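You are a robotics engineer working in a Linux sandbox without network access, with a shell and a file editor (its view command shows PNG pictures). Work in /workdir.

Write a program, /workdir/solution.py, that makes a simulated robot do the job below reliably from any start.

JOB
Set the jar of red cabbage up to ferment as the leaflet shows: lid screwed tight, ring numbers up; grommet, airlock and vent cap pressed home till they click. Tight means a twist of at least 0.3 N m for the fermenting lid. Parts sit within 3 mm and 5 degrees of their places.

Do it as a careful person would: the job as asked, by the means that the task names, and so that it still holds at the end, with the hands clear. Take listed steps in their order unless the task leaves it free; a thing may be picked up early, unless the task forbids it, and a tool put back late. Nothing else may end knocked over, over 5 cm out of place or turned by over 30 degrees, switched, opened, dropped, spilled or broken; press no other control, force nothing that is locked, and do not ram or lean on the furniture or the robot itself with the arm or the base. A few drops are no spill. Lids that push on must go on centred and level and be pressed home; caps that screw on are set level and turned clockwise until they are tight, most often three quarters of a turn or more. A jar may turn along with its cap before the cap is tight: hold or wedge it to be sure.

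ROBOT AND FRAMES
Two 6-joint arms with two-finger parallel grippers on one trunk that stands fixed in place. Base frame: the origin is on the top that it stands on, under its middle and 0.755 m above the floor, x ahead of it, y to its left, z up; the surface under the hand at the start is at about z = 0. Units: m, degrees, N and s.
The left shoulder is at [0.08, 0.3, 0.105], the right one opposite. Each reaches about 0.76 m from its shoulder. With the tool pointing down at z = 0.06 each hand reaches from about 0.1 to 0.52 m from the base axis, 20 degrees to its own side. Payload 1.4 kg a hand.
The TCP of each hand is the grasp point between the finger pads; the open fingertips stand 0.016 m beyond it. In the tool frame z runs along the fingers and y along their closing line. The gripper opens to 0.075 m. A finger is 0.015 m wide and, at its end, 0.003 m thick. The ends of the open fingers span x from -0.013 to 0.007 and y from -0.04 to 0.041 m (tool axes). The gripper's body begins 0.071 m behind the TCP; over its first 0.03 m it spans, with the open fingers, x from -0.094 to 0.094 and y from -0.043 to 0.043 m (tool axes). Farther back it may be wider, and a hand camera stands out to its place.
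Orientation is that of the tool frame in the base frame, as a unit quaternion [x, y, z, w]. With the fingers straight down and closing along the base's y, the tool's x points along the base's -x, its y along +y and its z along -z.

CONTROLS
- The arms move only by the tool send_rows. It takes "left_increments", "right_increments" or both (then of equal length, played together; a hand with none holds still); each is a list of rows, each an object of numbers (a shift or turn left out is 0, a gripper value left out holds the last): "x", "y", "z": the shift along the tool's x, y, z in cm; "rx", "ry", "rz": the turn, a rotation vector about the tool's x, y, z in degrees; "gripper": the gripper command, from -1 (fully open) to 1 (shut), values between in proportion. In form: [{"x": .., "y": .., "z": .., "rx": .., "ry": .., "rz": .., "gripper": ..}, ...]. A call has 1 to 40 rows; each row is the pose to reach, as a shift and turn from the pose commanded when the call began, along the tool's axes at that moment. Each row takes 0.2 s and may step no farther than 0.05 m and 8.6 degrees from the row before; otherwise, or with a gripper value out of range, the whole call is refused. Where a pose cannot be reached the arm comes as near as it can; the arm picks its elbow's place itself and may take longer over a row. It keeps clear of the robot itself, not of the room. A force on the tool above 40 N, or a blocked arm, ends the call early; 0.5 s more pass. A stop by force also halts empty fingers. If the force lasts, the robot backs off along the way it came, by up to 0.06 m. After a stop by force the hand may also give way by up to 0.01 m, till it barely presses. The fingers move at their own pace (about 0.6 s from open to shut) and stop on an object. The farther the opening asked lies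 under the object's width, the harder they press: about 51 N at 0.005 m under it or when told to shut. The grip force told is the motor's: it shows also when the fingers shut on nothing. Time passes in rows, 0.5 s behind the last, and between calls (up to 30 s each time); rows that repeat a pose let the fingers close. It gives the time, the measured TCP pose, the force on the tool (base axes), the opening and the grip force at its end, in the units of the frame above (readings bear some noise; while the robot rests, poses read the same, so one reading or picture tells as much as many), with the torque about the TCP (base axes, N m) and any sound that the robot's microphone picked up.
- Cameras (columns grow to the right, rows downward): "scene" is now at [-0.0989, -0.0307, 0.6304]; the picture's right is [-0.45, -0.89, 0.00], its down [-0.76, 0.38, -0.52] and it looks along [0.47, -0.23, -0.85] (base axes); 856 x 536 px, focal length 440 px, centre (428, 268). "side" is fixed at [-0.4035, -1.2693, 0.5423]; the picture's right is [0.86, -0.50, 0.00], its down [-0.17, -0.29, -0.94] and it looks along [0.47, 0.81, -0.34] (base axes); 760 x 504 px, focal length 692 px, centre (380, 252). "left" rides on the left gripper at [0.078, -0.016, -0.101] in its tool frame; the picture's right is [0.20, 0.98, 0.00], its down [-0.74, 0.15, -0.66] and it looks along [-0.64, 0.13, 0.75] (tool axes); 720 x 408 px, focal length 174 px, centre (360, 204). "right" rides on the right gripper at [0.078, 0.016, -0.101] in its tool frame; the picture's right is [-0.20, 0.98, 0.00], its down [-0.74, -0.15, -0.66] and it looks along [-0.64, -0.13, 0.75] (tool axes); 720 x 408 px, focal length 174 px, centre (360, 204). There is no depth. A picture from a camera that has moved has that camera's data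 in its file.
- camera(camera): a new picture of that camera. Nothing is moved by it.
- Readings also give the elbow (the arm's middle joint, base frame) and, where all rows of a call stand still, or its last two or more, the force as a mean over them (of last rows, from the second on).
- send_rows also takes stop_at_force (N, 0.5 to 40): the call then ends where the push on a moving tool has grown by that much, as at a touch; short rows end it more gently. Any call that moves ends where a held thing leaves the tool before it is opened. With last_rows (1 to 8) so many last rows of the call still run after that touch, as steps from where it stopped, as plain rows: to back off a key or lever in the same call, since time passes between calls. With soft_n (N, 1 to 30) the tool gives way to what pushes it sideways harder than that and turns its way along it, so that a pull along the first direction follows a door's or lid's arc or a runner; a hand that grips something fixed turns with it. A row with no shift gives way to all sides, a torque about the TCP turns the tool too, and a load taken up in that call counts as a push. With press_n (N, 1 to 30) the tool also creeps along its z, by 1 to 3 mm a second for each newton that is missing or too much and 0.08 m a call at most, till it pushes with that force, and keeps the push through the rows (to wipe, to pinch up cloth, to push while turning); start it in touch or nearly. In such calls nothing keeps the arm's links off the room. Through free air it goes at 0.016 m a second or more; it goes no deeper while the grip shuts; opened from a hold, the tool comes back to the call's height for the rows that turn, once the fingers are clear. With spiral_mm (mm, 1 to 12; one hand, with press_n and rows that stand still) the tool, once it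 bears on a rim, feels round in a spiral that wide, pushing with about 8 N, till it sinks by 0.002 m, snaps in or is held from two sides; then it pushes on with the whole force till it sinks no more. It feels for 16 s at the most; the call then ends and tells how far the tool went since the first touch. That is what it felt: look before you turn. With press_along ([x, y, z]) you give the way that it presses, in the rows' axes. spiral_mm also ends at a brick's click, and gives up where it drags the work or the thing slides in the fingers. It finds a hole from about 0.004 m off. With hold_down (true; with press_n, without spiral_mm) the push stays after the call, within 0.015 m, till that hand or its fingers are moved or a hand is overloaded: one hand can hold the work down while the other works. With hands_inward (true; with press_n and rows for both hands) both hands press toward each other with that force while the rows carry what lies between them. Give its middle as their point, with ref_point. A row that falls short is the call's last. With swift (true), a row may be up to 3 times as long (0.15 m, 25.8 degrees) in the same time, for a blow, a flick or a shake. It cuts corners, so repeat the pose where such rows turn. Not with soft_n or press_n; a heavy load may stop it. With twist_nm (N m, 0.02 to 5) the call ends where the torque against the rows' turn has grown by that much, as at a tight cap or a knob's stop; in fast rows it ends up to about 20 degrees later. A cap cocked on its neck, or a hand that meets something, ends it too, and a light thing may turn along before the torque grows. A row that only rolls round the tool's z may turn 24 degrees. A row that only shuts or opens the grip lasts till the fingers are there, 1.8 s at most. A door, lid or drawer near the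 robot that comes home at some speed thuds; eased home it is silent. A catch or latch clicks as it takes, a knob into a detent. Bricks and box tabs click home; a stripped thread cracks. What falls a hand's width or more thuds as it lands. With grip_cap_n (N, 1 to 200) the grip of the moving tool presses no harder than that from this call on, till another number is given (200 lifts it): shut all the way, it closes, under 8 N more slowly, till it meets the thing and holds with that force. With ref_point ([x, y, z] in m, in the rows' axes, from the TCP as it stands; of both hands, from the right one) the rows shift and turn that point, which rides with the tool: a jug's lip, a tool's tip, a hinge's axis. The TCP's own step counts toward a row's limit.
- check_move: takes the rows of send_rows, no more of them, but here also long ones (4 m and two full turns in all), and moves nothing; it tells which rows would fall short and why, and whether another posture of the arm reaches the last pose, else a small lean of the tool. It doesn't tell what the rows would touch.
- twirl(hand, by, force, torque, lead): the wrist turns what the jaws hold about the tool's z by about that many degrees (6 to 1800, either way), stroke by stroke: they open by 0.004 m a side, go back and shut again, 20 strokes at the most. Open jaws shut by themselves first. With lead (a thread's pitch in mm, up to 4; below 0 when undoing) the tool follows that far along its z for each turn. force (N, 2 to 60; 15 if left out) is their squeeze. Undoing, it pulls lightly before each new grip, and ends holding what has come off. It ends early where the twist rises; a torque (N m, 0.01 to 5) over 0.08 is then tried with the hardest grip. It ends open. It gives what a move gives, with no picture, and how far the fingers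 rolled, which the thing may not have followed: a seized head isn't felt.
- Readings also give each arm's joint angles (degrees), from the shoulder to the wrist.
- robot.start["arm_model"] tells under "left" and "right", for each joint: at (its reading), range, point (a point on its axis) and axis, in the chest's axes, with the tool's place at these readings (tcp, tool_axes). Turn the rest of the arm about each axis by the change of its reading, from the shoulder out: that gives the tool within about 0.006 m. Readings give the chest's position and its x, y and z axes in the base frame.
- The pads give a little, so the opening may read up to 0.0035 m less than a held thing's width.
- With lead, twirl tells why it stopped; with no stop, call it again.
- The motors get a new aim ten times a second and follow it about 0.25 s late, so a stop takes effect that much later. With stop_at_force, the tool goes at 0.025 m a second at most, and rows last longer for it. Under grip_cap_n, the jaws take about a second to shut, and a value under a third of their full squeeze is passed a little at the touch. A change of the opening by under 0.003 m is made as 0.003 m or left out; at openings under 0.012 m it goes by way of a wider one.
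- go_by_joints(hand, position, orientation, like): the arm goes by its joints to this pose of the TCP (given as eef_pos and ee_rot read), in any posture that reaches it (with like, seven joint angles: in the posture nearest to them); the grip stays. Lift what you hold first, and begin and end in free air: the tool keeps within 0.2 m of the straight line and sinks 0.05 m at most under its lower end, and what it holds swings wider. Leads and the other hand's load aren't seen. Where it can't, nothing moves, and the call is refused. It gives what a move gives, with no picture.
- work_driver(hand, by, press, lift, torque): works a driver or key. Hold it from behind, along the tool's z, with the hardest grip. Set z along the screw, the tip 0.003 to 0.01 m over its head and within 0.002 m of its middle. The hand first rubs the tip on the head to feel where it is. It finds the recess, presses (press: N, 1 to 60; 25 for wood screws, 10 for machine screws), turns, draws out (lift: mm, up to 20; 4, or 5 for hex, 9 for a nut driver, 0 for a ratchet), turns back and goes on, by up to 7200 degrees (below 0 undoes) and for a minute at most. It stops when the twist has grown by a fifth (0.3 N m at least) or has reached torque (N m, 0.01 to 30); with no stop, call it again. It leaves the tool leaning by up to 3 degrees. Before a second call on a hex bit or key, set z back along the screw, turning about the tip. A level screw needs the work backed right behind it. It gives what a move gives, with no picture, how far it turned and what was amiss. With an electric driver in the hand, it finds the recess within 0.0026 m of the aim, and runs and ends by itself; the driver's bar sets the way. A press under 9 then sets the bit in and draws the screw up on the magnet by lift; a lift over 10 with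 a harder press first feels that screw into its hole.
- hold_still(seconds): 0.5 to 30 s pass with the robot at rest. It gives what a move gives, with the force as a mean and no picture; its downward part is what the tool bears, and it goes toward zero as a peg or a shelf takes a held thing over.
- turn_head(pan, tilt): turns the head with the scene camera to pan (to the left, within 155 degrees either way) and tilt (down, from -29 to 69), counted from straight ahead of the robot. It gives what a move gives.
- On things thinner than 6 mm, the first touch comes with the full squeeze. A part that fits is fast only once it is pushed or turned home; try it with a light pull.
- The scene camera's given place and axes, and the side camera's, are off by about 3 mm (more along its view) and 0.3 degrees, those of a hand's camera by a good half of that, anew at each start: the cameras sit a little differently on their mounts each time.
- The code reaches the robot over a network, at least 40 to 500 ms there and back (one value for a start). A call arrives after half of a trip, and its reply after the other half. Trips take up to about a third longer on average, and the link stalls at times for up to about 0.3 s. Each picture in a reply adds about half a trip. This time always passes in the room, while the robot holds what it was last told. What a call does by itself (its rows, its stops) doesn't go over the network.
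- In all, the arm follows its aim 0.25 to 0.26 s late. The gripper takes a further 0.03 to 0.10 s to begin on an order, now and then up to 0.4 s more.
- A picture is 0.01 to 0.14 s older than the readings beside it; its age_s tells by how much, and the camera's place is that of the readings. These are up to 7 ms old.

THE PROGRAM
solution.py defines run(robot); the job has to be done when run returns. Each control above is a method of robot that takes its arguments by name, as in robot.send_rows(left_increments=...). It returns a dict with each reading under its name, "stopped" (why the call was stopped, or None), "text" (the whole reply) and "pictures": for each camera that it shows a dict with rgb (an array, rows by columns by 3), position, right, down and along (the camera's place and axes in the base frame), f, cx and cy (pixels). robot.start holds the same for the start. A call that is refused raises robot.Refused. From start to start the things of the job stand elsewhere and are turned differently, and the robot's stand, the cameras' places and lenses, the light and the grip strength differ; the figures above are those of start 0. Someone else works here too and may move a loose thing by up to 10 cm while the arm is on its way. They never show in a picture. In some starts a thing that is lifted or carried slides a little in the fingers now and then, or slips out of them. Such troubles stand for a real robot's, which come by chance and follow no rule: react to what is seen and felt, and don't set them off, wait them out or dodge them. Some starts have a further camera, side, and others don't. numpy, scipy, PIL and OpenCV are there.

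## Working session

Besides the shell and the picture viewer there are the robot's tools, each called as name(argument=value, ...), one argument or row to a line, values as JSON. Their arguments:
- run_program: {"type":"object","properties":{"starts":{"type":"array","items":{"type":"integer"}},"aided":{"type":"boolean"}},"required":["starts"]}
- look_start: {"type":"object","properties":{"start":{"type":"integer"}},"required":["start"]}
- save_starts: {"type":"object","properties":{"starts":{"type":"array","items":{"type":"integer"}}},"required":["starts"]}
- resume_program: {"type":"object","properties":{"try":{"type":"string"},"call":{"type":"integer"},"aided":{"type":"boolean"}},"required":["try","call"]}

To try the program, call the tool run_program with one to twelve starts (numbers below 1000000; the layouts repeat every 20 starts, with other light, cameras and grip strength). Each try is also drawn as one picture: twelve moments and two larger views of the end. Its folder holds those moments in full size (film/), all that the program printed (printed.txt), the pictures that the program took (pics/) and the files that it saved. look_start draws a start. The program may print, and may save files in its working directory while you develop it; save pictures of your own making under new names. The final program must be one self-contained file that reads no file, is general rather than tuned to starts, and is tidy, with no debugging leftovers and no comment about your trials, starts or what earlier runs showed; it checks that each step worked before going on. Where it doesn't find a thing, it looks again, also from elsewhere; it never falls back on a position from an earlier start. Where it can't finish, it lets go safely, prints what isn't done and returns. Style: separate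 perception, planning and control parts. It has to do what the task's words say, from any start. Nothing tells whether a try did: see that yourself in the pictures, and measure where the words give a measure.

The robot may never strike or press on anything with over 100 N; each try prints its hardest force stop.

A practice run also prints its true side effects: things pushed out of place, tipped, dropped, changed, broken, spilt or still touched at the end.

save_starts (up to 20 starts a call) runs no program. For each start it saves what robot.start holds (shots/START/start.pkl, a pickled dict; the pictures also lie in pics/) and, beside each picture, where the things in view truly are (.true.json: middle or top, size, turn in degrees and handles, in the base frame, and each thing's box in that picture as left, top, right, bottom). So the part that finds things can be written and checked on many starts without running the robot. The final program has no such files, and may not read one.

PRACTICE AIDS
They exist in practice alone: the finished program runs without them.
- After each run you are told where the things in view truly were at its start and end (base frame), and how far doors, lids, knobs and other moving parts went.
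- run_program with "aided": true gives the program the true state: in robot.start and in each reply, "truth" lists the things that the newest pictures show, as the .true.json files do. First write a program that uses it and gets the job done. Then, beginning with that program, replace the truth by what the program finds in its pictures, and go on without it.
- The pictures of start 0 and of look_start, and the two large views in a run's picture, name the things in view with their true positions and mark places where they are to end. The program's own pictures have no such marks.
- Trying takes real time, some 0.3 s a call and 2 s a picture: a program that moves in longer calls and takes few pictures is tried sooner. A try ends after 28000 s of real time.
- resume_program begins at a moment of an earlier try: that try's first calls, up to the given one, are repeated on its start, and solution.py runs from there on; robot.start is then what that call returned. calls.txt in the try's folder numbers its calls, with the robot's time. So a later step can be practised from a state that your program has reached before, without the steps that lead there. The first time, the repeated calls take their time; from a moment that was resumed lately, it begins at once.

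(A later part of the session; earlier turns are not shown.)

```bash
cd /workdir && cat src/p4_parts.py
```

```text
# ======================================================================================
# Perception: finding and measuring the parts
# ======================================================================================

SWELL = 0.5  # Pixels by which blur and shading may make a whole outline look wider or narrower.
ALOFT = 70 * MM  # A part whose middle is higher than this lies in or on the jar, or is held.
FACES = {FLOAT: (2, 3.5, 5, 6, 8.5), RING: (19.5, 20.5, 21.5, 22.5, 23), CAP: (12, 13.5, 15, 17, 18)}


def likeness(part, rgb):
    """How much (0 to 1) colours look like the part rather than like its surroundings."""
    colours = Colour.of(rgb)
    other = np.minimum(np.minimum(*[ground.misfit(colours) for ground in GROUNDS]) + 1, 14)
    return 1 / (1 + np.exp(np.minimum((part.colour.misfit(colours) - other) / 2, 30)))


class Edges:
    """The edges of a part that should show in a view, and where in the picture they are found."""

    def __init__(self, part, T, view, others, reach):
        self.view = view
        edges = part.shape.outline(T, view.eye)
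        seen = view.sees(edges[0], others)
        points, runs, outs, self.outer = (column[seen] for column in edges)
        self.shown = seen[edges[3]].mean()
        if not self.shown:
            return
        self.local = apply(inverse(T), points)
        at, self.normal = view.across(points, runs, outs)
        self.pixel = view.depth(T[:3, 3]) / view.focal
        self.reach = max(2.0, reach / self.pixel)
        step = max(0.5, self.reach / 30)
        band = int(np.clip(2 * MM / self.pixel, 2.5, 6) / step + 1.5)
        offsets = np.arange(-np.ceil(self.reach / step) - band - 1, np.ceil(self.reach / step) + band + 1.5) * step
        rgb = view.profiles(view.image, at, self.normal, offsets)
        like = np.cumsum(likeness(part, rgb), 1)
        inside = (like[:, band - 1:-band - 1] - like[:, :-2 * band]) / (band - 1)
        outside = (like[:, 2 * band:] - like[:, band + 1:1 - band]) / (band - 1)
        change = norm(rgb[:, 2:] - rgb[:, :-2])[:, band - 1:1 - band]
        fitting = np.where(self.outer[:, None], (0.4 + 0.6 * inside) * (1 - 0.4 * outside),
                           0.25 + 0.5 * np.maximum(inside, outside))
        self.offsets = offsets[band:-band]
        self.score = np.sqrt(change / (change + 40)) * fitting
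        offset, strength = peak(np.sqrt(change) * fitting, self.offsets, 0.8 * self.reach)
        self.target = at + offset[:, None] * self.normal
        self.trust = np.clip(strength / 1.2 - 0.7, 0, 1)
        self.contrast = (inside - outside)[:, inside.shape[1] // 2]

    def rate(self, T, steps, blur):
        """How well the picture's edges would agree with the part after each of many steps from pose T."""
        shifts = steps @ self.equations(T)[1][:, :6].T
        step = self.offsets[1] - self.offsets[0]
        score = cv2.GaussianBlur(self.score.astype(np.float32), (0, 1), blur / self.pixel / step)
        index = np.clip((shifts - self.offsets[0]) / step + 0.5, 0, len(self.offsets) - 1).astype(int)
        return score[np.arange(len(score)), index].mean(1) * self.shown

    def equations(self, T):
        """Misses in pixels, and their change with the part's pose and with the camera's."""
        points = apply(T, self.local)
        slope = self.view.slope(points, self.normal)
        rows = np.c_[slope, np.cross(points - T[:3, 3], slope), -slope, np.cross(slope, points - self.view.eye)]
        return dot(self.target - self.view.project(points), self.normal), rows


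class Sighting:
    """Where a part is taken to be, and how well pictures bear that out.

    `match` is the share of its outline that has the part's colour on the inside only, `sharp` the
    share that lies on an edge of the picture, and `shown` how many whole outlines were in sight.
    `seen` is its pose with the error of one camera's pose left in, so that it cancels for that hand.
    For a part that is `held`, `cov` is the doubt of how it lies in that hand.
    """

    def __init__(self, part, T, cov, held=False):
        self.part, self.T, self.seen, self.cov, self.held = part, T, T, cov, held
        self.match = self.sharp = self.shown = self.surprise = 0.0
        self.views, self.ends_told = [], False

    @property
    def place(self):
        return self.T[:3, 3]

    @property
    def axis(self):
        return self.T[:3, 2]

    @property
    def solid(self):
        return Solid(self.part.shape, self.T)

    @property
    def aloft(self):
        return self.place[Z] > ALOFT

    @property
    def quality(self):
        return (0.4 * self.match + 0.6 * self.sharp) * min(1.0, 0.5 + self.shown / 2)

    def judge(self, found):
        self.edges = found  # DEV
        if found:
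            weights = [edges.shown / edges.pixel for edges in found]
            fits = [edges.trust * (np.abs(edges.equations(self.T)[0]) < 0.9) for edges in found]
            self.shown = sum(edges.shown for edges in found)
            self.match = np.average([edges.contrast[edges.outer].mean() for edges in found], weights=weights)
            self.sharp = np.average([fit.mean() for fit in fits], weights=weights)


def roughly(guess, views, others=()):
    """The pose, of those that the guess allows, at which most of the part's edges show in the views."""
    rng = np.random.default_rng(0)
    found = [Edges(guess.part, guess.T, view, others, 14 * MM) for view in views]
    found = [edges for edges in found if edges.shown > 0.08]
    mean, spread, prior = np.zeros(6), guess.cov, np.linalg.inv(guess.cov)
    for blur in (1.2, 0.8, 0.5) if found else ():
        steps = rng.multivariate_normal(mean, spread, 700)
        score = sum(edges.rate(guess.T, steps, blur * MM) for edges in found) / sum(edges.shown for edges in found)
        elite = steps[np.argsort(0.002 * dot(steps, steps @ prior) - score)[:15]]
        mean, spread = elite[:8].mean(0), np.cov(elite.T) + 0.1 * spread
    return Sighting(guess.part, nudged(guess.T, mean), guess.cov)


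def fit_parts(guesses, views, others=(), reaches=(3, 2, 1.2, 1), starts=()):
    """Fits the poses of parts, and of the cameras too, to the parts' edges in the views. It begins at
    the guesses and the views' poses, or at the starts. The first part may ride with the first camera."""
    sightings = [Sighting(guess.part, guess.T, guess.cov) for guess in guesses]
    cameras = [copy.copy(view) for view in views]
    unknowns, firsts = sightings + cameras, list(guesses) + list(views)
    for unknown, T in zip(unknowns, starts):
        unknown.T = T
    prior, links = block_diag(*[np.linalg.inv(first.cov) for first in firsts]), np.eye(6 * len(firsts))
    if guesses[0].held:
        links[:6, 6 * len(guesses):6 * len(guesses) + 6] = -carried(guesses[0].place - views[0].eye)

    def strays():
        aims = [first.T for first in firsts]
        if guesses[0].held:
            aims[0] = cameras[0].T @ inverse(views[0].T) @ aims[0]
        return np.concatenate([difference(aim, now.T) for aim, now in zip(aims, unknowns)])

    for reach in reaches:
        found = []
        for i, sighting in enumerate(sightings):
            rest = [other.solid for other in sightings if other is not sighting] + list(others)
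            for j, camera in enumerate(cameras, len(sightings)):
                edges = Edges(sighting.part, sighting.T, camera, rest, reach * MM)
                if edges.shown > 0.08:
                    found.append((sighting, edges, np.r_[6 * i:6 * i + 6, 6 * j:6 * j + 6]))
        for _ in range(3):
            information, pull = links.T @ prior @ links, links.T @ prior @ strays()
            for sighting, edges, index in found:
                misses, rows = edges.equations(sighting.T)
                weight = edges.trust * robust_weight(misses, 0.6 * edges.reach) / (0.4 * edges.reach) ** 2
                outer = weight * edges.outer
                weights = np.diag(weight) - np.outer(outer, outer) / (outer.sum() + SWELL ** -2)
                information[np.ix_(index, index)] += rows.T @ weights @ rows
                pull[index] += rows.T @ weights @ misses
            for unknown, step in zip(unknowns, np.linalg.solve(information, pull).reshape(-1, 6)):
                unknown.T = nudged(unknown.T, step)
    cov = np.linalg.inv(information)
    for i, sighting in enumerate(sightings):
        sighting.judge([edges for owner, edges, _ in found if owner is sighting])
        sighting.cov, sighting.surprise = cov[6 * i:6 * i + 6, 6 * i:6 * i + 6], strays() @ prior @ strays()
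        sighting.seen, sighting.views = views[0].T @ inverse(cameras[0].T) @ sighting.T, cameras
    return sightings


def aligned(view, marks, others):
    """The view, shifted across its line of sight to where the most edges of some landmarks show."""
    shifts = np.transpose(grid(*[np.arange(-7, 7.1, 0.5) * MM] * 2))
    steps = np.c_[shifts @ along_axis(view.eye, marks[-1].place - view.eye)[:3, :2].T, np.zeros((len(shifts), 3))]
    score, shown = 0, 1e-9
    for mark in marks:
        edges = Edges(mark.part, mark.T, view, [other.solid for other in marks if other is not mark] + others, 9 * MM)
        if edges.shown > 0.08:
            score, shown = score + edges.rate(mark.T, steps, 0.6 * MM), shown + edges.shown
    view = copy.copy(view)
    view.T = nudged(view.T, -steps[(score / shown - 0.002 * np.square(norm(shifts) / (2 * MM))).argmax()])
    return view


def gauge(guess, marks, views, others):
    """Fits a part together with landmarks on the jar, which set the frame. The cameras may be off by
    more than they think, and the part by more than its guess allows, so the fit is begun thrice."""
    def merit(sightings):
        weights = [mark.shown + 0.01 for mark in sightings[1:]]
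        return (sightings[0].quality + np.average([mark.sharp for mark in sightings[1:]], weights=weights)
                - 0.002 * sightings[0].surprise)

    views = [copy.copy(view) for view in views]
    for view in views:
        view.cov = view.cov + spread_of(1.5 * MM, 0.15 * DEG)
    shifted = [aligned(view, marks, [guess.solid] + others) for view in views]
    start = shifted[0].T @ inverse(views[0].T) @ guess.T if guess.held else guess.T
    wide = Sighting(guess.part, guess.T, 9 * guess.cov, guess.held)
    rough = roughly(Sighting(guess.part, start, wide.cov), shifted, [mark.solid for mark in marks] + others)
    rest = [known.T for known in marks + shifted]
    tries = [fit_parts([first] + marks, views, others, reaches, starts) for first, reaches, starts in (
        (guess, (4, 3, 2, 1.2, 1), ()), (guess, (3, 2, 1.2, 1), [start] + rest), (wide, (3, 2, 1.2, 1), [rough.T] + rest))]
    say("    merits", np.array([merit(sightings) for sightings in tries]))  # DEV
    return tries[np.argmax([merit(sightings) - handicap for sightings, handicap in zip(tries, (0, 0, 0.06))])]


def sunk_float(views):
    """The pose of the float, if it shows pale yellow through the airlock's wall near its place."""
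    T = home(FLOAT)
    steps = np.transpose(grid(*[np.arange(-4, 4.1, 0.4) * MM] * 2, np.arange(-3, 3.1, 0.75) * MM))
    falls = []
    for view in views:
        points, runs, outs, outer = FLOAT.shape.outline(T, view.eye)
        used = outer & view.sees(points) & (points[:, Z] > T[Z, 3] - 6 * MM)
        if used.any():
            smooth = cv2.GaussianBlur(view.image, (0, 0), 0.7) + 6
            yellow = np.log(smooth[..., :2].mean(-1) / smooth[..., 2])
            band = view.across(points[used], runs[used], outs[used])[1] * MM * view.focal / view.depth(T[:3, 3])
            at = view.project(points[used] + steps[:, None])
            falls.append(np.clip(view.sample(yellow, at - band) - view.sample(yellow, at + band), -0.1, 0.15))
    score = np.hstack(falls).mean(1) if falls else np.zeros(len(steps))
    say("    sunk float %.3f" % score.max(), steps[score.argmax()] / MM)  # DEV
    return pose(steps[score.argmax()]) @ T if score.max() > 0.035 else None


def toppled(shape, T, inset):
    """The pose near T in which a shape lies still on the board, on the table or across the board's edge.
    Where it is nearly in balance, its tilt is left as it is."""
    axis, centre = T[:3, Z], apply(T, [shape.centre_of_mass])[0]
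    hinge = unit(np.cross(UP, axis))
    if abs(axis[Z]) > np.cos(35 * DEG):
        hinge = np.eye(3)[1 - (np.abs(centre[:2]) - BOARD_HALF).argmax()]
    outward = np.cross(hinge, UP)
    tilt, changes = np.round(np.arctan2(axis @ outward, axis[Z]) / DEG) * DEG, np.arange(-12, 13) * DEG
    for _ in range(3):
        poses = pose(centre, np.c_[outward, hinge, UP]) @ turn(Y, tilt + changes) @ pose(-shape.centre_of_mass)
        points = apply(poses, shape.surface)
        lifts = (ground(points, inset) - points[..., Z]).max(1)
        best = (lifts + 0.13 * shape.radius * np.abs(changes)).argmin()
        tilt += changes[best]
        if abs(changes[best]) < changes[-1]:
            break
    return pose(UP * lifts[best]) @ poses[best]


def settled(part, T):
    """The same for a part whose place is known only so well that it may be just on the board's edge or just off it."""
    near_edge = abs((np.abs(T[:2, 3]) - BOARD_HALF).max()) < part.shape.reach + 4 * MM
    return min((toppled(part.shape, T, inset * MM) for inset in ((-2, 3) if near_edge else (0,))),
               key=lambda S: abs(S[Z, 3] - T[Z, 3]) + part.shape.radius * angle_between(S[:3, Z], T[:3, Z]))


def rested(part, T, slack=4 * MM):
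    """A guess that a part lies still near a pose. On even ground, that fixes its height and tilt."""
    T = settled(part, T)
    even = np.ptp(ground(apply(T, part.shape.corners * 1.1))) < 1 * MM
    height, tilt = (0.4 * MM, 0.6 * DEG) if even else (1.2 * MM, 2.5 * DEG)
    return Sighting(part, T, spread_of((slack, slack, height), (tilt, tilt, 8 * DEG)))


def bedded(part, T):
    """A guess that the plate, or the weight on it, lies level on the cabbage, under a pose."""
    return Sighting(part, pose(T[:3, 3] * (1, 1, 0)) @ home(part), spread_of(np.array([1.5, 1.5, 0.4]) * MM, 0.3 * DEG))


def ways_to_rest(part, spot):
    """Poses in which a part can rest near a spot, each with its handicap."""
    beyond = np.abs(spot[:2]) - BOARD_HALF
    shifts = (0, -12 * MM, 12 * MM) if -12 * MM < beyond.max() < part.shape.reach + 12 * MM else (0,)
    outward = np.eye(3)[beyond.argmax()] * np.sign(spot)
    found = []
    for tilt, handicap in part.rests.items():
        for heading in np.arange(16 if np.sin(tilt) > 0.1 else 1) * np.pi / 8:
            axis, ways = Shape.revolve((np.sin(tilt), np.cos(tilt)), heading), []
            for shift in shifts:
                way = settled(part, along_axis(spot + shift * outward - axis * part.shape.centre_of_mass[Z], axis))
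                if all(abs(way[Z, 3] - other[Z, 3]) > 3 * MM for other in ways):
                    ways.append(way)
            found += [(way, handicap) for way in ways]
    return found


def ways_to_lean(part, spot):
    """The same for a part that something props up. Unless it is on the jar, it still touches the ground."""
    found = []
    for tilt in TURNS[:37:6]:
        for heading in circle(1, 0.5) if np.sin(tilt) > 0.1 else [0]:
            T = along_axis(spot, Shape.revolve((np.sin(tilt), np.cos(tilt)), heading))
            corners = apply(T, part.shape.corners)
            found.append((pose(UP * (ground(corners) - corners[:, Z]).max() * (spot[Z] < ALOFT)) @ T, 0.02 * tilt))
    return found


def likeness_map(part, view):
    if part not in view.maps:
        view.maps[part] = likeness(part, cv2.GaussianBlur(view.image, (0, 0), 0.8)).astype(np.float16)
    return view.maps[part].astype(np.float32)


def covering(part, T, views, maps, others):
    """A pose shifted to where the part's outline best encloses its colour, and how well it does."""
    steps = np.arange(-18, 19, 3) * MM
    shifts = np.transpose(grid(*[steps[3:-3]] * 3) if T[Z, 3] > ALOFT else grid(steps, steps, [0]))
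    score, shown = np.zeros(len(shifts)), 0.5
    for view, like in zip(views, maps):
        points, runs, outs, outer = part.shape.outline(T, view.eye)
        seen = outer & view.sees(points, others)
        if seen.any():
            band = view.across(points[seen], runs[seen], outs[seen])[1] * 2.5 * MM * view.focal / view.depth(T[:3, 3])
            at = view.project(points[seen] + shifts[:, None])
            score += (view.sample(like, at - band) - view.sample(like, at + band)).sum(1) / outer.sum()
            shown += seen.sum() / outer.sum()
    return pose(shifts[score.argmax()]) @ T, score.max() / shown


def blobs(part, view):
    """Spots on the table where the view shows a patch of about the part's colour and size."""
    mask = (likeness_map(part, view) > 0.5).astype(np.uint8)
    mask = cv2.morphologyEx(cv2.morphologyEx(mask, cv2.MORPH_CLOSE, np.ones((3, 3))), cv2.MORPH_OPEN, np.ones((3, 3)))
    _, _, stats, centres = cv2.connectedComponentsWithStats(mask)
    rays = np.c_[(centres[1:] - view.centre) / view.focal, np.ones(len(centres) - 1)]
    depth = (BOARD_TOP + 6 * MM - view.eye[2]) / np.minimum(rays @ view.T[2, :3], -1e-3)
    spots = view.eye + depth[:, None] * rays @ view.T[:3, :3].T
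    area = stats[1:, cv2.CC_STAT_AREA] * (depth / view.focal) ** 2 / norm(rays)
    share = area / (np.pi * part.shape.radius * max(part.shape.radius, part.shape.height / 2))
    fits = (share > 0.2) & (share < 2.5) & (np.abs(spots[:, :2]) < WORK_AREA).all(1) & view.sees(spots, SCREENS[1:])
    return spots[fits], np.exp(-np.log(share[fits]) ** 2)


def sharpest(views, point, count, others=()):
    """The views that show a point best, each from another direction."""
    points = point + np.r_[np.eye(3), -np.eye(3)[:2]] * 12 * MM
    worth = np.array([view.sees(points, others).mean() ** 2 * view.focal / norm(point - view.eye) * (view.fit > 0.5)
                      for view in views]) * np.linspace(0.8, 1, len(views))
    rays = np.array([view.eye - point for view in views])
    chosen = []
    while len(chosen) < count and worth.any():
        chosen.append(worth.argmax())
        worth *= np.clip(angle_between(rays, rays[chosen[-1]]) / (30 * DEG) - 0.1, 0, 1)
    return [views[i] for i in chosen]


def fit_resting(start, views, others):
    """The best fit near a start of a part that lies still. It may lean on something else, though seldom."""
    part, lying = start.part, start
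    leaning = fit_parts([Sighting(part, start.T, spread_of(5 * MM, 8 * DEG))], views, others)[0]
    if start.aloft:
        return leaning
    for reaches in ((3, 2), (2, 1.2, 1)):
        lying = fit_parts([rested(part, lying.T)], views, others, reaches)[0]
    return leaning if leaning.quality > lying.quality + (0.15 if len(views) > 1 else 0.3) else lying


def right_way_round(part, T, view):
    """How strongly a view bears out (above zero) or belies which end of a part is its top, by rings of points
    on the end that shows. The float and the cap are hollow and dark below, and the ring's top has white numbers."""
    facing = unit(view.eye - T[:3, 3]) @ T[:3, Z]
    detail = abs(facing) * MM * view.focal / view.depth(T[:3, 3])
    rings = np.c_[np.array(FACES[part]) * MM, np.full(5, np.sign(facing) * part.shape.height / 2)]
    points = apply(T, Shape.revolve(rings[:, None], circle(1, 0.13)))
    if detail < (0.6 if part is RING else 0.3) or view.sees(points.reshape(-1, 3)).mean() < 0.9:
        return 0.0
    red, green, blue = np.moveaxis(view.sample(view.image, view.project(points)), -1, 0) + 1
    if part is FLOAT:
        top = np.percentile((red + green)[:4], 15) / np.median((red + green)[4]) - 0.67
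    elif part is CAP:
        top = np.median(red[:3].min(0) / red[3:].max(0)) - 0.87
    else:
        top = np.ptp(np.percentile(np.log((red + 5) / (blue + 5)), (30, 95))) - 0.22
    return np.sign(facing) * detail * np.clip(top, -0.2, 0.2)


def righted(sighting, known=None):
    """The sighting, turned end over end if its views, or else an earlier sighting, call for that."""
    if sighting.part in FACES:
        vote = sum(right_way_round(sighting.part, sighting.T, view) for view in sighting.views)
        if known and known.ends_told:
            vote += 0.04 * sighting.axis @ known.axis
        if vote < -0.02:
            sighting.T, sighting.seen = sighting.T @ turn(X, np.pi), sighting.seen @ turn(X, np.pi)
        sighting.ends_told = abs(vote) > 0.02
    return sighting


def examine(part, views, spot, others, may_lean=False):
    """The best fit of a part that rests near a spot, whichever way it lies."""
    maps = [cv2.GaussianBlur(likeness_map(part, view), (0, 0), max(0.5, 1.2 * MM * view.focal / view.depth(spot)))
            for view in views]

    def best_fit(leaning):
        ways = [(*covering(part, T, views, maps, others), handicap)
                for T, handicap in (ways_to_lean if leaning else ways_to_rest)(part, spot)]
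        tried, fits = [], []
        for T, _, handicap in sorted(ways, key=lambda way: way[2] - way[1]):
            if len(tried) < 7 and sum(angle_between(T[:3, Z], axis) < 30 * DEG for axis in tried) < 3:
                tried.append(T[:3, Z])
                cov = spread_of(2.5 * MM, 10 * DEG) if leaning else rested(part, T, 3 * MM).cov
                fits.append((fit_resting(roughly(Sighting(part, T, cov), views, others), views, others), handicap))
        return max(fits, key=lambda fit: fit[0].quality - fit[1])[0]

    best = best_fit(spot[Z] > ALOFT)
    if may_lean and not best.aloft and best.quality < 0.65:
        propped = best_fit(True)
        best = propped if propped.quality > best.quality + 0.12 else best
    return righted(best)


def search(part, views, others=(), ruled_out=(), may_lean=False):
    """The best sighting of a part that rests anywhere on the table but at some spots, or None."""
    spots, worth = (np.concatenate(column) for column in zip(*[blobs(part, view) for view in views]))
    for body in others:
        worth = worth * (body.distance(spots) > 0)
    for spot in ruled_out:
        worth = worth * (norm(spots - spot) > 25 * MM)
    best = None
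    for _ in range(5):
        near = norm(spots[:, None] - spots) < 15 * MM
        if not worth.any() or (best and best.quality > 0.7):
            break
        group = near[(near @ worth * (worth > 0)).argmax()]
        spot = np.average(spots[group], 0, worth[group])
        worth, chosen = worth * ~group, sharpest(views, spot, 4, others)
        sighting = chosen and examine(part, chosen, spot, others, may_lean)
        if sighting and sighting.quality > (best.quality if best else 0.3):
            best = sighting
    return best


def search_jar(part, views, others):
    """The best sighting of a part that has fallen into its place or come to rest anyhow in or on the jar."""
    def merit(sighting):
        gap = min(body.distance(apply(sighting.T, part.shape.surface)).min() for body in (JAR_WALL, *others))
        return sighting.quality - 0.05 * np.clip(abs(gap) / MM - 2, 0, 6)

    across, top = np.arange(-48, 49, 4) * MM, home(part)[Z, 3] + 55 * MM
    spots = np.transpose(grid(across, across, np.arange(95 * MM, top, 4 * MM)))
    spots = spots[(norm(spots[:, :2]) < 50 * MM) & np.all([body.distance(spots) > 0 for body in others], 0)]
    score = np.zeros(len(spots))
    for view in views:
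        like, size = likeness_map(part, view), 0.4 * part.shape.reach * view.focal / view.depth(home(part)[:3, 3])
        patches = cv2.GaussianBlur(like, (0, 0), size) - cv2.GaussianBlur(like, (0, 0), 3 * size)
        score += view.sample(patches, view.project(spots)[:, None])[:, 0] * view.sees(spots)
    seated = Sighting(part, pose(2 * MM * UP) @ home(part), spread_of(np.array([2, 2, 4]) * MM, 3 * DEG))
    best = righted(fit_resting(roughly(seated, views, others), views, others))
    to_beat = merit(best) + 0.08 * (norm(best.place - seated.place) < 6 * MM)
    for _ in range(3):
        spot = spots[score.argmax()]
        score[norm(spots - spot) < 14 * MM] = -np.inf
        sighting = examine(part, views, spot, others)
        if merit(sighting) > to_beat:
            best, to_beat = sighting, merit(sighting)
    return best if merit(best) > 0.4 else None


def look_over(known, view, earlier, others):
    """Fits a resting part anew in a fresh view together with earlier ones. Gives None if the fresh
    view shows that it is no longer there."""
    part, views = known.part, [view] + earlier
    height, tilt = (5, 5) if known.aloft else (0.5, 1)
    guess = Sighting(part, known.T, spread_of(np.array([5, 5, height]) * MM, np.array([tilt, tilt, 6]) * DEG))
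    alone = fit_parts([roughly(guess, [view], others)], [view], others)[0]
    joint = max((fit_resting(start, views, others) for start in (known, alone)), key=lambda fit: fit.quality)
    if joint.quality < 0.7:
        afresh = examine(part, views, known.place, others)
        joint = afresh if afresh.quality > joint.quality + 0.06 else joint
    fresh = fit_parts([Sighting(part, joint.T, spread_of(0.2 * MM, 0.2 * DEG))], joint.views[:1], others, (1,))[0]
    known.debug = "fresh %.2f alone %.2f sh %.1f surprise %.0f" % (fresh.quality, alone.quality, alone.shown, joint.surprise)  # DEV
    if alone.shown < 0.25 or (fresh.quality > max(0.25, alone.quality - 0.2) and joint.surprise < 40):
        return righted(joint, known)
    return righted(alone, known) if alone.quality > 0.55 else None
```

```bash
cd /workdir && cat dev/hooks.py dev/e_drop.py dev/ed.py dev/sum.sh dev/sec.sh dev/t46.py
```

```text
# ---- dev hooks
import pickle as _pk, time as _time
np.set_printoptions(linewidth=200,precision=2,suppress=True)
_LOG=[]; _TRUTH={}; _txt=open('log.txt','w'); _G={'calls':0,'tag':'survey','rows':[],'n':0}
def say(*a): print(*a,file=_txt,flush=True)
_call=Rig.call
def _c(self,control,**k):
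    _G['calls']+=1
    r=_call(self,control,**k)
    if 'clock' in r: _G['moved']=_G['calls']
    for t in r.get('truth',[]) or []: _TRUTH[t['name']]=dict(t,at=_G['calls'])
    if r.get('stopped'): say('STOPPED',r['stopped'])
    for key in r:
        if key not in self.robot.start and key not in('pictures',) and 'mean force' not in key and 'joints allow' not in key and key not in('taken','stops so far'): say('  key',key,r[key])
    for w in ('click','thud','crack','sound'):
        if w in r.get('text',''): say('  SOUND',[l for l in r['text'].split('\n') if w in l]); break
    return r
Rig.call=_c
_look=Rig.look
_pf=open('log.pkl','wb')
def _l(self,camera,things=(),picture=None):
    p=picture or self.picture(camera)
    v=_look(self,camera,things,p)
    p=dict(p); p['rgb']=cv2.imencode('.png',p['rgb'],[cv2.IMWRITE_PNG_COMPRESSION,1])[1]
    v.n=len(_LOG); _LOG.append(1)
    _pk.dump(dict(tag=_G['tag'],cam=camera,pic=p,last={k:x for k,x in self.readings.items() if k not in('pictures','text','truth')},truth=dict(_TRUTH),T=v.T,cov=v.cov,fit=v.fit,base=self.sight.base,
        gain=np.median(self.sight.gains[camera],0) if self.sight.gains[camera] else 1,states={k:m.state.copy() for k,m in self.sight.models.items()},blocks=[(b.corners,b.planes) for b in v.blocks]),_pf); _pf.flush()
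    if v.fit<0.6: say('  pic',v.n,camera,'fit %.2f'%v.fit)
    return v
Rig.look=_l
def begin(room):
    _G['room']=room; st=room.rig.robot.start
    _pk.dump({k:v for k,v in st.items() if k!='pictures'},open('start.pkl','wb'))
    for t in st.get('truth',[]) or []: _TRUTH[t['name']]=dict(t,at=0)
def _key(r): return '%.1f_%.4f_%.4f'%(r['clock'],r['left_eef_pos'][0],r['right_eef_pos'][0])
def save_state():
    room=_G['room']; rig=room.rig; st=rig.robot.start
    d=dict(start={k:st[k] for k in('arm_model','chest position')},pictures={c:st['pictures'][c] for c in SIDES},base=rig.sight.base,gains=rig.sight.gains,
        models={k:{a:getattr(m,a) for a in('state','cov','seen_at') if hasattr(m,a)} for k,m in rig.sight.models.items()},
        hands={k:{a:getattr(h,a) for a in('aim','bias','way','load','lost')} for k,h in rig.hands.items()},calls=_G.get('moved',0),truth=_TRUTH,
        loose={p.name:(s.T,s.cov) for p,s in room.loose.items()},placed={p.name:(s.T,s.cov) for p,s in room.placed.items()})
    _pk.dump(d,open('state_%s.pkl'%_key(rig.readings),'wb'))
_prepare=prepare
def prepare(robot):
    if robot.start['clock']<1: return _prepare(robot)
    import glob
    num=lambda k: np.array([float(x) for x in k.split('_')])*(.002,1,1)
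    f=min(glob.glob('/workdir/runs/*/state_*.pkl'),key=lambda f: norm(num(f.split('state_')[1][:-4])-num(_key(robot.start))))
    say('resumed',_key(robot.start),f); d=_pk.load(open(f,'rb'))
    robot.start.update(d['start']); robot.start['pictures']=d['pictures']; rig=Rig(robot); S=rig.sight; S.base,S.gains=d['base'],d['gains']
    S.models={l.name:ArmModel(S.arms[l.name],S.base,l.told) for l in S.lenses.values()}; S.models['scene']=HeadModel(S.base)
    for k,x in d['models'].items(): S.models[k].__dict__.update(x)
    for k,x in d['hands'].items(): rig.hands[k].__dict__.update(x)
    room=Room(rig); P={p.name:p for p in(*PARTS,JAR)}; _G['calls']=d['calls']; _TRUTH.update(d['truth'])
    room.loose,room.placed=({P[n]:Sighting(P[n],*x) for n,x in d[k].items()} for k in('loose','placed'))
    rig.clicks=room.clicks_due=sum(s.finish=='click' and s.part in room.placed for s in LEAFLET)
    begin(room); return room
def mark(step):
    _G['tag']=step.part.name; _G['rows']=[]; _G['n']=LEAFLET.index(step)+1; save_state()
    say('==',step.part.name,'t=%.0f'%_G['room'].rig.readings['clock'],'resume at',_G.get('moved',0),'cpu %.0f'%_time.process_time())
def in_tool(tool,goal):
    d=difference(tool,goal); return np.r_[goal[:3,:3].T@d[:3]/MM,goal[:3,:3].T@d[3:]/DEG]
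def tell(s):
    out='%s q%.2f (m%.2f s%.2f sh%.1f) at %s tilt %.1f'%(s.part.name.split()[-1],s.quality,s.match,s.sharp,s.shown,np.round(s.place/MM,1),angle_between(s.axis,UP)/DEG)
    t=_TRUTH.get({'jar':'jar of red cabbage'}.get(s.part.name,s.part.name)); b=_TRUTH.get('fermenting board')
    if t and b and s.part is not JAR: out+=' | true %s tilt %s%s'%(np.round((np.array(t['centre'])-np.r_[b['centre'][:2],0])/MM),t['tilt'],'' if t['at']>=_G['calls']-2 else ' (old)')
    return out
def _crop(v,ss,size=230):
    c=v.project(ss[0].place[None])[0]; r=max(ss[0].part.shape.reach*1.45,.028)*v.focal/v.depth(ss[0].place)*max(1,norm(ss[0].place-v.eye)/v.depth(ss[0].place))**.7
    sc=size/2/r; up=unit(v.project(ss[0].place[None]+UP*1e-3)[0]-c); R=np.array([[-up[1],up[0]],[-up[0],-up[1]]])*sc
    M=np.c_[R,size/2-R@c]
    im=cv2.warpAffine((np.clip(v.image/255,0,1)**.75*255).astype(np.uint8),M,(size,size),flags=cv2.INTER_CUBIC)
    for q,col in zip(ss,[(255,0,255)]+[(0,255,255)]*9):
        P=q.part.shape.outline(q.T,v.eye)[0]; ok=v.sees(P,[o.solid for o in ss if o is not q])
        for p in v.project(P[ok])@M[:,:2].T+M[:,2]: cv2.circle(im,(int(p[0]*16),int(p[1]*16)),11,col,-1,cv2.LINE_AA,4)
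    return im
_ff=open('fits.pkl','wb')
def note(label,ss,expected=None):
    vs={}
    for s in ss:
        for e in getattr(s,'edges',[]): vs.setdefault(e.view.n,e.view)
    say(' ',label,'c%d'%_G['calls'],'pics',list(vs),tell(ss[0]),*(['moved',in_tool(ss[0].seen@turn(Z,0),expected)[:5]] if expected is not None else []))
    if ss[1:]: say('      ',*['%s s%.2f sh%.1f'%(s.part.name.split()[-1],s.sharp,s.shown)+(str(np.round(s.place/MM,1)) if s.part is PLATE else '') for s in ss[1:]],'cam',np.round(difference(ss[0].seen,ss[0].T)[:3]/MM,1))
    _pk.dump(dict(label=label,tag=_G['tag'],parts=[(s.part.name,s.T,s.quality) for s in ss],views={n:v.T for n,v in vs.items()}),_ff); _ff.flush()
    for n,v in list(vs.items())[:1 if label=='look' else 2]:
        im=_crop(v,ss); cv2.putText(im,'%s %d'%(label,n),(3,14),0,.45,(255,255,0),1); _G['rows'].append(im)
    ims=_G['rows'][-30:]; ims=ims+[np.zeros_like(ims[0])]*(-len(ims)%6) if ims else []
    if ims: cv2.imwrite('ov%d.jpg'%_G['n'],np.vstack([np.hstack(ims[i:i+6]) for i in range(0,len(ims),6)])[...,::-1])
def truly(part):
    t=_TRUTH.get(part.name); b=_TRUTH.get('fermenting board')
    return 'true %s tilt %s%s'%(np.round((np.array(t['centre'])-np.r_[b['centre'][:2],0])/MM),t['tilt'],'' if t['at']>=_G['calls']-2 else ' (old)') if t and b else ''
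def finish():
    room=_G.get('room')
    if room:
        room.rig.picture('scene'); say('== end t=%.0f cpu %.0f calls %d'%(room.rig.readings['clock'],_time.process_time(),_G['calls']))
        for st in LEAFLET: say('  FINAL',st.part.name,truly(st.part))
_run=run
def run(robot):
    try: _run(robot)
    except Exception as e:
        import traceback; say(traceback.format_exc()); print('CRASH',repr(e)[:80])

# ---- dev: drop injection
_DROP={}
_send=Hand.send
def _s(self,aims,gripper=None,**options):
    part=self.part; room=_G.get('room')
    if 'rng' not in _DROP:
        st=self.rig.robot.start; rng=_DROP['rng']=np.random.default_rng(int(abs(st['left_eef_pos'][2]*1e4)+abs(st['right_eef_pos'][0])*1e8+st['pictures']['scene']['rgb'].sum())%2**31 if st['clock']<1 else int(_time.time()))
        for p in PARTS: _DROP[p]=rng.uniform(.02,.4) if rng.uniform()<DROP_RATE.get(p,DROP_RATE[None]) else np.inf
    if part and gripper is None and np.isfinite(_DROP[part]) and not room.engaged(STEP_OF[part],self.tool@self.hold):
        P=self.arm.forward(np.r_[[self.aim],aims])[:,:3,3]; gone=np.cumsum(norm(np.diff(P,axis=0)))
        if gone[-1]>_DROP[part]:
            k=int((gone>_DROP[part]).argmax()); _DROP[part]=np.inf
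            if k: _send(self,aims[:k])
            say('  DROP',part.name,'from',np.round((self.tool@self.hold)[:3,3]/MM),'resume at',_G['calls']+2)
            try: _send(self,np.r_[aims[k:k+1],aims[k:k+1]],float(1-2*(self.width+5*MM)/FULL_OPENING),grip_cap_n=200)
            except Interrupted: pass
            _send(self,np.array([self.aim]*6))
            self.aim,self.way,self.load,self.lost=self.q+self.bias,np.zeros(6),np.zeros(6),True
            raise Interrupted('dropped on purpose')
        _DROP[part]-=gone[-1]
    _send(self,aims,gripper,**options)
Hand.send=_s
DROP_RATE={None:.4}
P0,P1,P1Z,P2,P3,P4,P5,P6,P7=['/workdir/src/'+n+'.py' for n in 'p0_geometry p1_things p1_z_parts p2_robot p3_views p4_parts p5_plan p6_control p7_job'.split()]
def sub(path, old, new):
    s=open(path).read(); assert s.count(old)==1,(path,old,s.count(old))
    open(path,'w').write(s.replace(old,new))
#!/bin/bash
# sum.sh NNN : troubles and final offsets of a batch
for d in /workdir/runs/$1_*; do echo "--- $(basename $d) $(grep '^== end' $d/log.txt)"; grep -E "^==|TROUBLE|LOST|Trace|Error|thud|crack|sunk|setting|DROP|on jar|not on the" $d/log.txt | grep -v SOUND | awk '/^==/{t=$0;next}{if(t){split(t,a," t=");print " ["a[1]" t="a[2]"]";t=""} print}' | sed 's/; the commanded pose is now the measured one//' | cut -c1-${2:-150}
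grep FINAL $d/log.txt | sed -E 's/.*true \[ *(-?[0-9]+)\. +(-?[0-9]+)\. +(-?[0-9]+)\.\] tilt ([0-9]+).*/\1,\2,\3t\4/' | xargs echo "  final"; done
#!/bin/bash
# sec.sh run pattern : prints one step's section of the log
awk -v p="$2" '/^== /{on=($0 ~ p)} on' /workdir/runs/$1/log.txt | cut -c1-${3:-170}
"""planner stress test: t46.py moved|dropped N [part]"""
import sys; B=sys.argv[1:]+['']; sys.argv=sys.argv[:1]
from t18 import *
from multiprocessing import Pool
def case(seed):
    rng=np.random.default_rng(seed); s=seed%20; st,base,models,loose=world(s)
    steps=[x for x in LEAFLET if B[2] in x.part.name+'.']; step=steps[(seed//20+seed)%len(steps)]; k=LEAFLET.index(step); p=step.part
    stack={JAR:home(JAR),**{x.part:home(x.part) for x in LEAFLET[:k]}}; loose={x.part:loose[x.part] for x in LEAFLET[k:] if x.part in loose}
    if p not in loose: return None
    T0=loose.pop(p); obs=[BOARD,HOLDER,CABBAGE,JAR_WALL,*SOCKETS,*BACKDROP,HEAD_POST.moved(base),*(PEDESTAL.moved(base@pose((.06,y,.105))) for y in(.3,-.3))]+[Solid(q.shape,x) for q,x in (*loose.items(),*stack.items()) if q is not JAR]
    for _ in range(200):
        d=Shape.revolve((rng.uniform(.03,.1),0),rng.uniform(0,7))
        if B[0]=='moved': T=settled(p,pose(d)@T0)
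        else:
            c=T0[:3,3]*rng.uniform()+d; c[2]=.018; w=ways_to_rest(p,c); tilts=list(p.rests); tilt=tilts[rng.integers(len(tilts))]
            if p in(RING,FLOAT) and rng.uniform()<.3: tilt=np.pi
            T=settled(p,along_axis(c,Shape.revolve((np.sin(tilt),np.cos(tilt)),rng.uniform(0,7))))
        if min(o.distance(apply(T,p.shape.surface)).min() for o in obs[1:])>.004 and min(norm((apply(base,[m.arm.foot])[0]-T[:3,3])[:2]) for m in models.values())>.11: break
    return s,base,models,step,T,obs,stack,loose
def job(seed):
    c=case(seed)
    if c is None: return
    s,base,models,step,T,obs,stack,loose=c; t0=time.process_time(); line='%4d L%-2d %-8s %s t%.0f:'%(seed,s,step.part.name.split()[-1],np.round(T[:3,3]/MM),angle_between(T[:3,2],UP)/DEG); kind='fail'
    P=Planner(models,step,stack[step.base],obs)
    for n in range(4):
        r=P.plan(T)
        if r is None: line+=' NONE'; break
        line+=' '+show(r[0],step)
        if r[1]=='home': kind='direct' if n==0 else 'shift%d'%n; break
        if r[1]=='over':
            w=P.meeting(r[0]); M=w.tool@w.hold; line+=' OVER at %s axis %s '%(np.round(M[:3,3]/MM),np.round(M[:3,2],1))+show(w,step); kind='over%d'%n; break
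        w=P.setting_down(r[0]); T=w.tool@w.hold; line+=' -> %s t%.0f'%(np.round(T[:2,3]/MM),angle_between(T[:3,2],UP)/DEG)
    return step.part.name,kind,line+' %.0fs'%(time.process_time()-t0)
if __name__=='__main__':
    R=[]
    for r in Pool(2).imap(job,range(int(B[1]))):
        if r:
            R.append(r)
            if r[1]!='direct': print(r[1],r[2],flush=True)
    import collections
    for p in STEP_OF: print(p.name,dict(collections.Counter(r[1] for r in R if r[0]==p.name)))
```

```bash
cd /workdir && grep -h "closed" runs/031_*/log.txt | awk '{printf "%s/%s ", $2,$4}' | fold -w 200 | head -12; echo; grep -h -B3 LOST runs/031_*/log.txt | head -20; sed -n 1,266p src/p3_views.py
```

```text
11.6/28.4 11.6/28.3 25.1/53.1 44.6/52.7 11.7/30.3 25.0/51.0 24.2/51.2 44.9/51.2 45.6/48.8 45.2/49.1 45.2/48.8 45.6/47.3 9.4/27.3 51.1/23.1 18.3/5.2 30.8/51.3 19.1/12.2 19.1/13.5 38.2/22.8 11.6/25.4 11
.6/25.2 24.8/45.1 25.1/44.8 24.8/44.7 45.2/45.3 11.6/24.9 24.5/49.4 45.6/49.7 45.6/46.8 45.6/47.0 45.6/45.9 45.6/45.6 45.6/47.1 51.0/21.6 17.7/6.2 30.6/49.8 11.6/29.4 11.6/29.8 24.6/54.2 45.6/53.9 45.
4/53.8 44.6/49.8 45.8/49.7 49.2/26.3 18.4/5.2 17.8/5.7 30.6/54.0 18.8/11.8 18.8/10.3 18.8/9.5 38.6/20.7 11.5/31.3 11.5/30.0 24.1/50.6 45.4/51.2 45.4/51.0 44.6/47.2 45.7/49.6 45.7/49.7 51.1/24.3 11.8/2
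6.5 24.8/52.1 24.8/51.8 45.6/52.1 45.8/50.5 45.6/48.7 45.2/50.0 50.8/23.6 18.4/5.6 30.4/52.4 31.2/52.1 30.8/52.1 19.2/12.8 38.4/24.2 11.5/30.4 24.7/51.8 24.7/52.0 45.8/51.8 44.9/48.2 45.1/51.7 45.6/48
.6 45.4/51.1 50.6/23.4 18.7/4.3 30.7/51.8 18.7/9.7 19.0/10.6 37.9/23.7 38.4/24.1 38.4/24.8 38.4/24.8 38.4/23.7 37.9/23.5 37.7/22.8 11.8/25.4 11.8/23.3 24.3/49.6 45.8/49.3 44.8/46.3 44.8/46.0 45.4/46.9
 9.9/29.4 49.8/21.5 19.9/4.1 18.4/5.9 31.0/49.4 19.4/14.8 19.4/13.8 38.6/20.6 11.6/26.2 25.2/46.4 64.3/47.0 24.1/45.9 24.5/46.8 45.9/47.0 11.5/24.9 11.8/23.6 24.8/50.0 45.7/49.5 46.0/46.0 45.7/45.0 44
.7/41.0 50.0/21.6 18.2/5.7 14.3/4.2 20.0/3.6 30.5/47.8 31.5/47.6 19.2/12.6 19.0/10.7 38.0/20.7 
  closed 11.6 force 28.4
  DROP press plate from [-39. 139. 103.] resume at 33
TROUBLE dropped on purpose true [-41. 140.  33.] tilt 0 
  LOST press plate
--
  closed 44.6 force 52.7
  DROP fermenting lid from [ -0.  24. 192.] resume at 185
TROUBLE dropped on purpose true [-10. 117.  37.] tilt 180 
  LOST fermenting lid
--
  closed 25.0 force 51.0
  DROP stoneware weight from [ 58. 212.  90.] resume at 73
TROUBLE dropped on purpose true [ 58. 212.  28.] tilt 0 
  LOST stoneware weight
--
  closed 19.1 force 12.2
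  DROP airlock float from [   8. -158.   84.] resume at 411
TROUBLE dropped on purpose true [   8. -158.   26.] tilt 0 
  LOST airlock float
--


# ======================================================================================
# Perception: pictures and where they were taken from
# ======================================================================================

class View:
    """A picture, the world pose of its camera, and the bodies that hide things from it."""

    def __init__(self, name, picture):
        self.name = name
        self.image = picture["rgb"].astype(np.float32)
        self.size = np.array(self.image.shape[1::-1])
        self.focal = picture["f"]
        self.centre = np.array([picture["cx"], picture["cy"]]) - 0.5
        axes = np.c_[picture["right"], picture["down"], picture["along"]]
        self.told = pose(picture["position"], Rotation.from_matrix(axes).as_matrix())
        self.T = self.told
        self.blocks = []
        self.maps = {}

    @property
    def eye(self):
        return self.T[:3, 3]

    def project(self, points, T=None):
        local = apply(inverse(self.T if T is None else T), points)
        return local[..., :2] / np.maximum(local[..., 2:], 1e-3) * self.focal + self.centre

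    def depth(self, points):
        return (points - self.eye) @ self.T[:3, 2]

    def frames(self, points, border=4):
        """Which points lie in the picture."""
        at = self.project(points)
        return (self.depth(points) > 0.02) & ((at > border) & (at < self.size - 1 - border)).all(-1)

    def sees(self, points, more=()):
        """Which points lie in the picture with nothing known in front of them."""
        seen = self.frames(points)
        for block in (*self.blocks, *more):
            seen &= ~block.hides(self.eye, points)
        return seen

    @staticmethod
    def sample(image, at):
        flat = at.reshape(-1, at.shape[-2], 2).astype(np.float32)
        values = cv2.remap(image, flat, None, cv2.INTER_LINEAR, borderMode=cv2.BORDER_REPLICATE)
        return values.reshape(at.shape[:-1] + image.shape[2:])

    def greenness(self):
        """Tells board and leaflet from the wooden table, whatever the light."""
        smooth = cv2.GaussianBlur(self.image, (0, 0), 1.0) + 4
        return np.log(smooth[..., 1] / smooth[..., 0])

    def across(self, points, runs, outs):
        """Where edges appear, and the direction in the picture that leads out across them."""
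        at = self.project(points)
        normal = unit(self.project(points + 1e-4 * runs) - at)[:, ::-1] * (1, -1)
        return at, normal * np.sign(dot(self.project(points + 1e-4 * outs) - at, normal))[:, None]

    def profiles(self, image, at, normal, offsets):
        """The image along short lines across edges, each a mean of three side by side."""
        line = at[:, None] + offsets[:, None] * normal[:, None]
        run = (normal[:, ::-1] * (1, -1))[:, None]
        return sum(self.sample(image, line + k * run) for k in (-1, 0, 1)) / 3

    def slope(self, points, normal):
        """Pixels that a point moves along the normal for each metre that it moves in the world."""
        local = apply(inverse(self.T), points)
        rate = np.c_[normal, -dot(normal, local[:, :2]) / local[:, 2]] * (self.focal / local[:, 2:])
        return rate @ self.T[:3, :3].T


def peak(score, offsets, reach):
    """The best offset of each row, between samples, favouring those near zero; and its score."""
    best = (score * np.exp(-0.5 * (offsets / reach) ** 2))[:, 1:-1].argmax(1) + 1
    before, at, after = (score[np.arange(len(score)), best + k] for k in (-1, 0, 1))
    shift = np.clip((before - after) / np.minimum(before - 2 * at + after, -1e-9) / 2, -1, 1)
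    return offsets[best] + shift * (offsets[1] - offsets[0]), np.where(at >= np.maximum(before, after) * 0.9, at, 0)


def spread_along(lines, spacing):
    """Points along lines, with each one's run, outward direction and the number of its line."""
    parts = []
    for number, (a, b, out) in enumerate(lines):
        count = max(2, int(norm(b - a) / spacing))
        parts.append((a + (b - a) * np.linspace(0.04, 0.96, count)[:, None], np.tile(unit(b - a), (count, 1)),
                      np.tile(out, (count, 1)), np.full(count, number)))
    return [np.concatenate(column) for column in zip(*parts)]


def brightness_edges(view, points, runs, outs, reach):
    """Finds where it gets darker across the given edges. Gives which were found, where, and their normals."""
    if "brightness" not in view.maps:
        view.maps["brightness"] = view.image @ np.array([0, 0.6, 0.4], np.float32)
    at, normal = view.across(points, runs, outs)
    offsets = np.arange(-reach - 1, reach + 1.1, 0.5)
    level = view.profiles(view.maps["brightness"], at, normal, offsets)
    offset, fall = peak(level[:, :-2] - level[:, 2:], offsets[1:-1], reach)
    return fall > np.maximum(3, 0.05 * level.mean(1)), at + offset[:, None] * normal, normal


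def colour_edges(view, points, runs, outs, reach):
    """The same for the edges of something dull grey against any other colour."""
    at, normal = view.across(points, runs, outs)
    offsets = np.arange(-reach - 2, reach + 2.1, 0.5)
    rgb = view.profiles(view.image, at, normal, offsets)
    grey = np.exp(-np.square(np.ptp(rgb, axis=-1) / 25) - np.square(rgb.mean(-1) / 110))
    offset, change = peak(norm(rgb[:, 5:-3] - rgb[:, 3:-5]) * grey[:, :-8], offsets[4:-4], reach)
    return change > 2.5, at + offset[:, None] * normal, normal


def find_board(view):
    """The board's rough pose in the base frame, from a picture whose pose is taken as told."""
    cell, count = 5 * MM, 300
    middle = np.array([0.3, 0.0, BOARD_TOP])
    x, y = grid(*[(np.arange(count) - count / 2) * cell] * 2)
    size = np.round(2 * BOARD_HALF[::-1] / cell).astype(int)
    green, best = view.greenness(), (0.0, None)
    green = np.clip(green - np.percentile(green, 96), -0.5, 0) + 0.25

    def summed(image, grow):
        return cv2.boxFilter(image, -1, tuple(int(s) for s in size + grow), normalize=False,
                             borderType=cv2.BORDER_CONSTANT)

    for yaw in np.arange(-90, 90, 3) * DEG:
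        frame = pose(middle) @ turn(Z, yaw)
        points = apply(frame, np.c_[x, y, 0 * x]).reshape(count, count, 3)
        level = view.sample(green, view.project(points)) * view.frames(points)
        score = (summed(level, 0) - 0.8 * (summed(level, 12) - summed(level, 0))) / size.prod()
        index = np.unravel_index(score.argmax(), score.shape)
        if score[index] > best[0]:
            best = score[index], pose(points[index] * (1, 1, 0), frame[:3, :3])
    return best[1] if best[0] > 0.08 else None


def lock_on(view, cov, rng):
    """A pose near the view's own under which the board's outline roughly fits the picture."""
    points, runs, outs, _ = spread_along(board_edges(view.eye), 15 * MM)
    seen = view.sees(points)
    if seen.sum() < 10:
        return view.T
    normal = view.across(points[seen], runs[seen], outs[seen])[1]
    green, mean, spread = view.greenness(), np.zeros(6), cov * 1.5
    for width in (16, 10, 6, 4, 3):
        steps = rng.multivariate_normal(mean, spread, 400)
        tried = pose(view.eye + steps[:, :3], Rotation.from_rotvec(steps[:, 3:]).as_matrix() @ view.T[:3, :3])
        at = view.project(points[seen], tried)
        framed = ((at > 0) & (at < view.size)).all(-1)
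        smooth = cv2.GaussianBlur(green, (0, 0), width / 3)
        step = view.sample(smooth, at - width / 2 * normal) - view.sample(smooth, at + width / 2 * normal)
        score = np.where(framed, np.clip(step, -0.2, 0.5), 0.15).mean(1) - 0.002 * dot(steps, steps @ np.linalg.inv(cov))
        elite = steps[np.argsort(-score)[:30]]
        mean, spread = elite.mean(0), np.cov(elite.T) + 0.1 * spread
    return nudged(view.T, mean)


def fit_lines(view, lines_from, find_edges, spacing, guess, cov, reaches):
    """Moves the view to where known lines fall on edges of its picture. Gives the share of them
    that fit and the normal equations for a further step."""
    prior = np.linalg.inv(cov)
    for reach in reaches:
        edges = spread_along(lines_from(view.eye), spacing)
        seen = view.sees(edges[0])
        if seen.sum() < 15:
            return 0.0, None, None
        points, runs, outs, line = (column[seen] for column in edges)
        found, target, normal = find_edges(view, points, runs, outs, reach)
        variance = 0.6 ** 2 + 0.25 ** 2 * np.bincount(line)[line]
        for again in (True, True, True, False):
            misses = dot(target - view.project(points), normal)
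            slope = view.slope(points, normal)
            rows = -np.c_[slope, np.cross(points - view.eye, slope)]
            weight = found * robust_weight(misses, 0.45 * reach) / variance
            information, pull = rows.T @ (rows * weight[:, None]), rows.T @ (weight * misses)
            if again:
                view.T = nudged(view.T, np.linalg.solve(information + prior, pull + prior @ difference(guess, view.T)))
    return np.mean(found & (np.abs(misses) < 0.7)), information, pull


def localise(view, model, reading, rng):
    """Sets the view's pose from the fixed edges in it and teaches the camera's model what they show."""
    guess, cov = model.predict(reading)
    doubt = np.sqrt(np.diag(cov))
    view.T, cov = guess, cov + spread_of(2 * MM, 0.3 * DEG)
    if (doubt[3:].max() + doubt[:3].max() / 0.3) * view.focal > 4:
        view.T = lock_on(view, cov, rng)
    view.fit, information, pull = fit_lines(view, board_edges, brightness_edges, 8 * MM, guess, cov, (6, 4, 3, 2))
    if view.fit > 0.5:
        model.learn(lambda state: model.camera(reading, state), view.T, information, pull)
    view.T, view.cov = model.predict(reading)
    view.cov = 2 * view.cov + spread_of(0.4 * MM, 0.08 * DEG)


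def check_mount(view, model):
    """Teaches an arm's model how its camera is mounted, from the open fingers in the picture."""
    view, guess = copy.copy(view), model.lens()
    view.T, view.blocks = guess, []
    cov = model.first_cov[model.MOUNT, model.MOUNT] * 1.5
    share, information, pull = fit_lines(view, finger_edges, colour_edges, 1.5 * MM, guess, cov, (10, 7, 5, 3, 2))
    if share > 0.7:
        model.learn(model.mounting, view.T, information / 3, pull / 3)


def board_gain(view):
    """Gains for red, green and blue that give the board its own colour, if enough of it is seen."""
    x, y = grid(np.linspace(-1, 1, 12) * (BOARD_HALF[X] - 0.01), np.linspace(-1, 1, 30) * (BOARD_HALF[Y] - 0.01))
    points = np.c_[x, y, np.full(len(x), BOARD_TOP)]
    points = points[view.sees(points)]
    if len(points) < 30:
        return None
    colours = view.sample(view.image, view.project(points)) + 1
    level = colours.mean(1, keepdims=True)
    colour = np.median(colours / level, 0) * np.percentile(level, 65)
    return (BOARD_COLOUR / colour).astype(np.float32)


class Sight:
    """Turns pictures into views with known poses and even colours."""

    def __init__(self, arms, start_pictures):
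        self.arms = arms
        self.lenses = {side: View(side, start_pictures[side]) for side in SIDES}
        self.base, self.models = None, {}
        self.gains = {name: [] for name in (*SIDES, "scene")}
        self.rng = np.random.default_rng(0)

    def anchor(self, picture):
        """Fixes the world frame to the board in a scene picture. Tells whether that worked."""
        view = View("scene", picture)
        board = find_board(view)
        if board is None:
            return False
        model = HeadModel(inverse(board))
        model.cov *= 9
        view.T, view.blocks = model.predict(view.told)[0], [HOLDER, CABBAGE, GLASS]
        localise(view, model, view.told, self.rng)
        if view.fit < 0.5:
            return False
        board = view.told @ inverse(view.T)
        base = inverse(pose(board[:3, 3] * (1, 1, 0)) @ turn(Z, np.arctan2(board[1, 0], board[0, 0])))
        self.base = base
        self.models = {side: ArmModel(self.arms[side], base, self.lenses[side].told) for side in SIDES}
        self.models["scene"] = HeadModel(base)
        return True

    def view(self, name, picture, joints, openings, things=()):
        view, model = View(name, picture), self.models[name]
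        reading = model.expect(view.told if name == "scene" else joints[name])

        def opaque():
            arms = [self.models[side].blocks(joints[side], openings[side], side != name) for side in SIDES]
            return [HOLDER, CABBAGE, *arms[0], *arms[1]]

        if name != "scene" and openings[name] > FULL_OPENING - 1 * MM:
            check_mount(view, model)
        view.blocks = [*opaque(), GLASS, *things]
        localise(view, model, reading, self.rng)
        gain = board_gain(view) if view.fit > 0.5 else None
        if gain is not None:
            self.gains[name].append(gain)
        if self.gains[name]:
            view.image = view.image * np.median(self.gains[name], 0)
        view.blocks = opaque()
        return view
```

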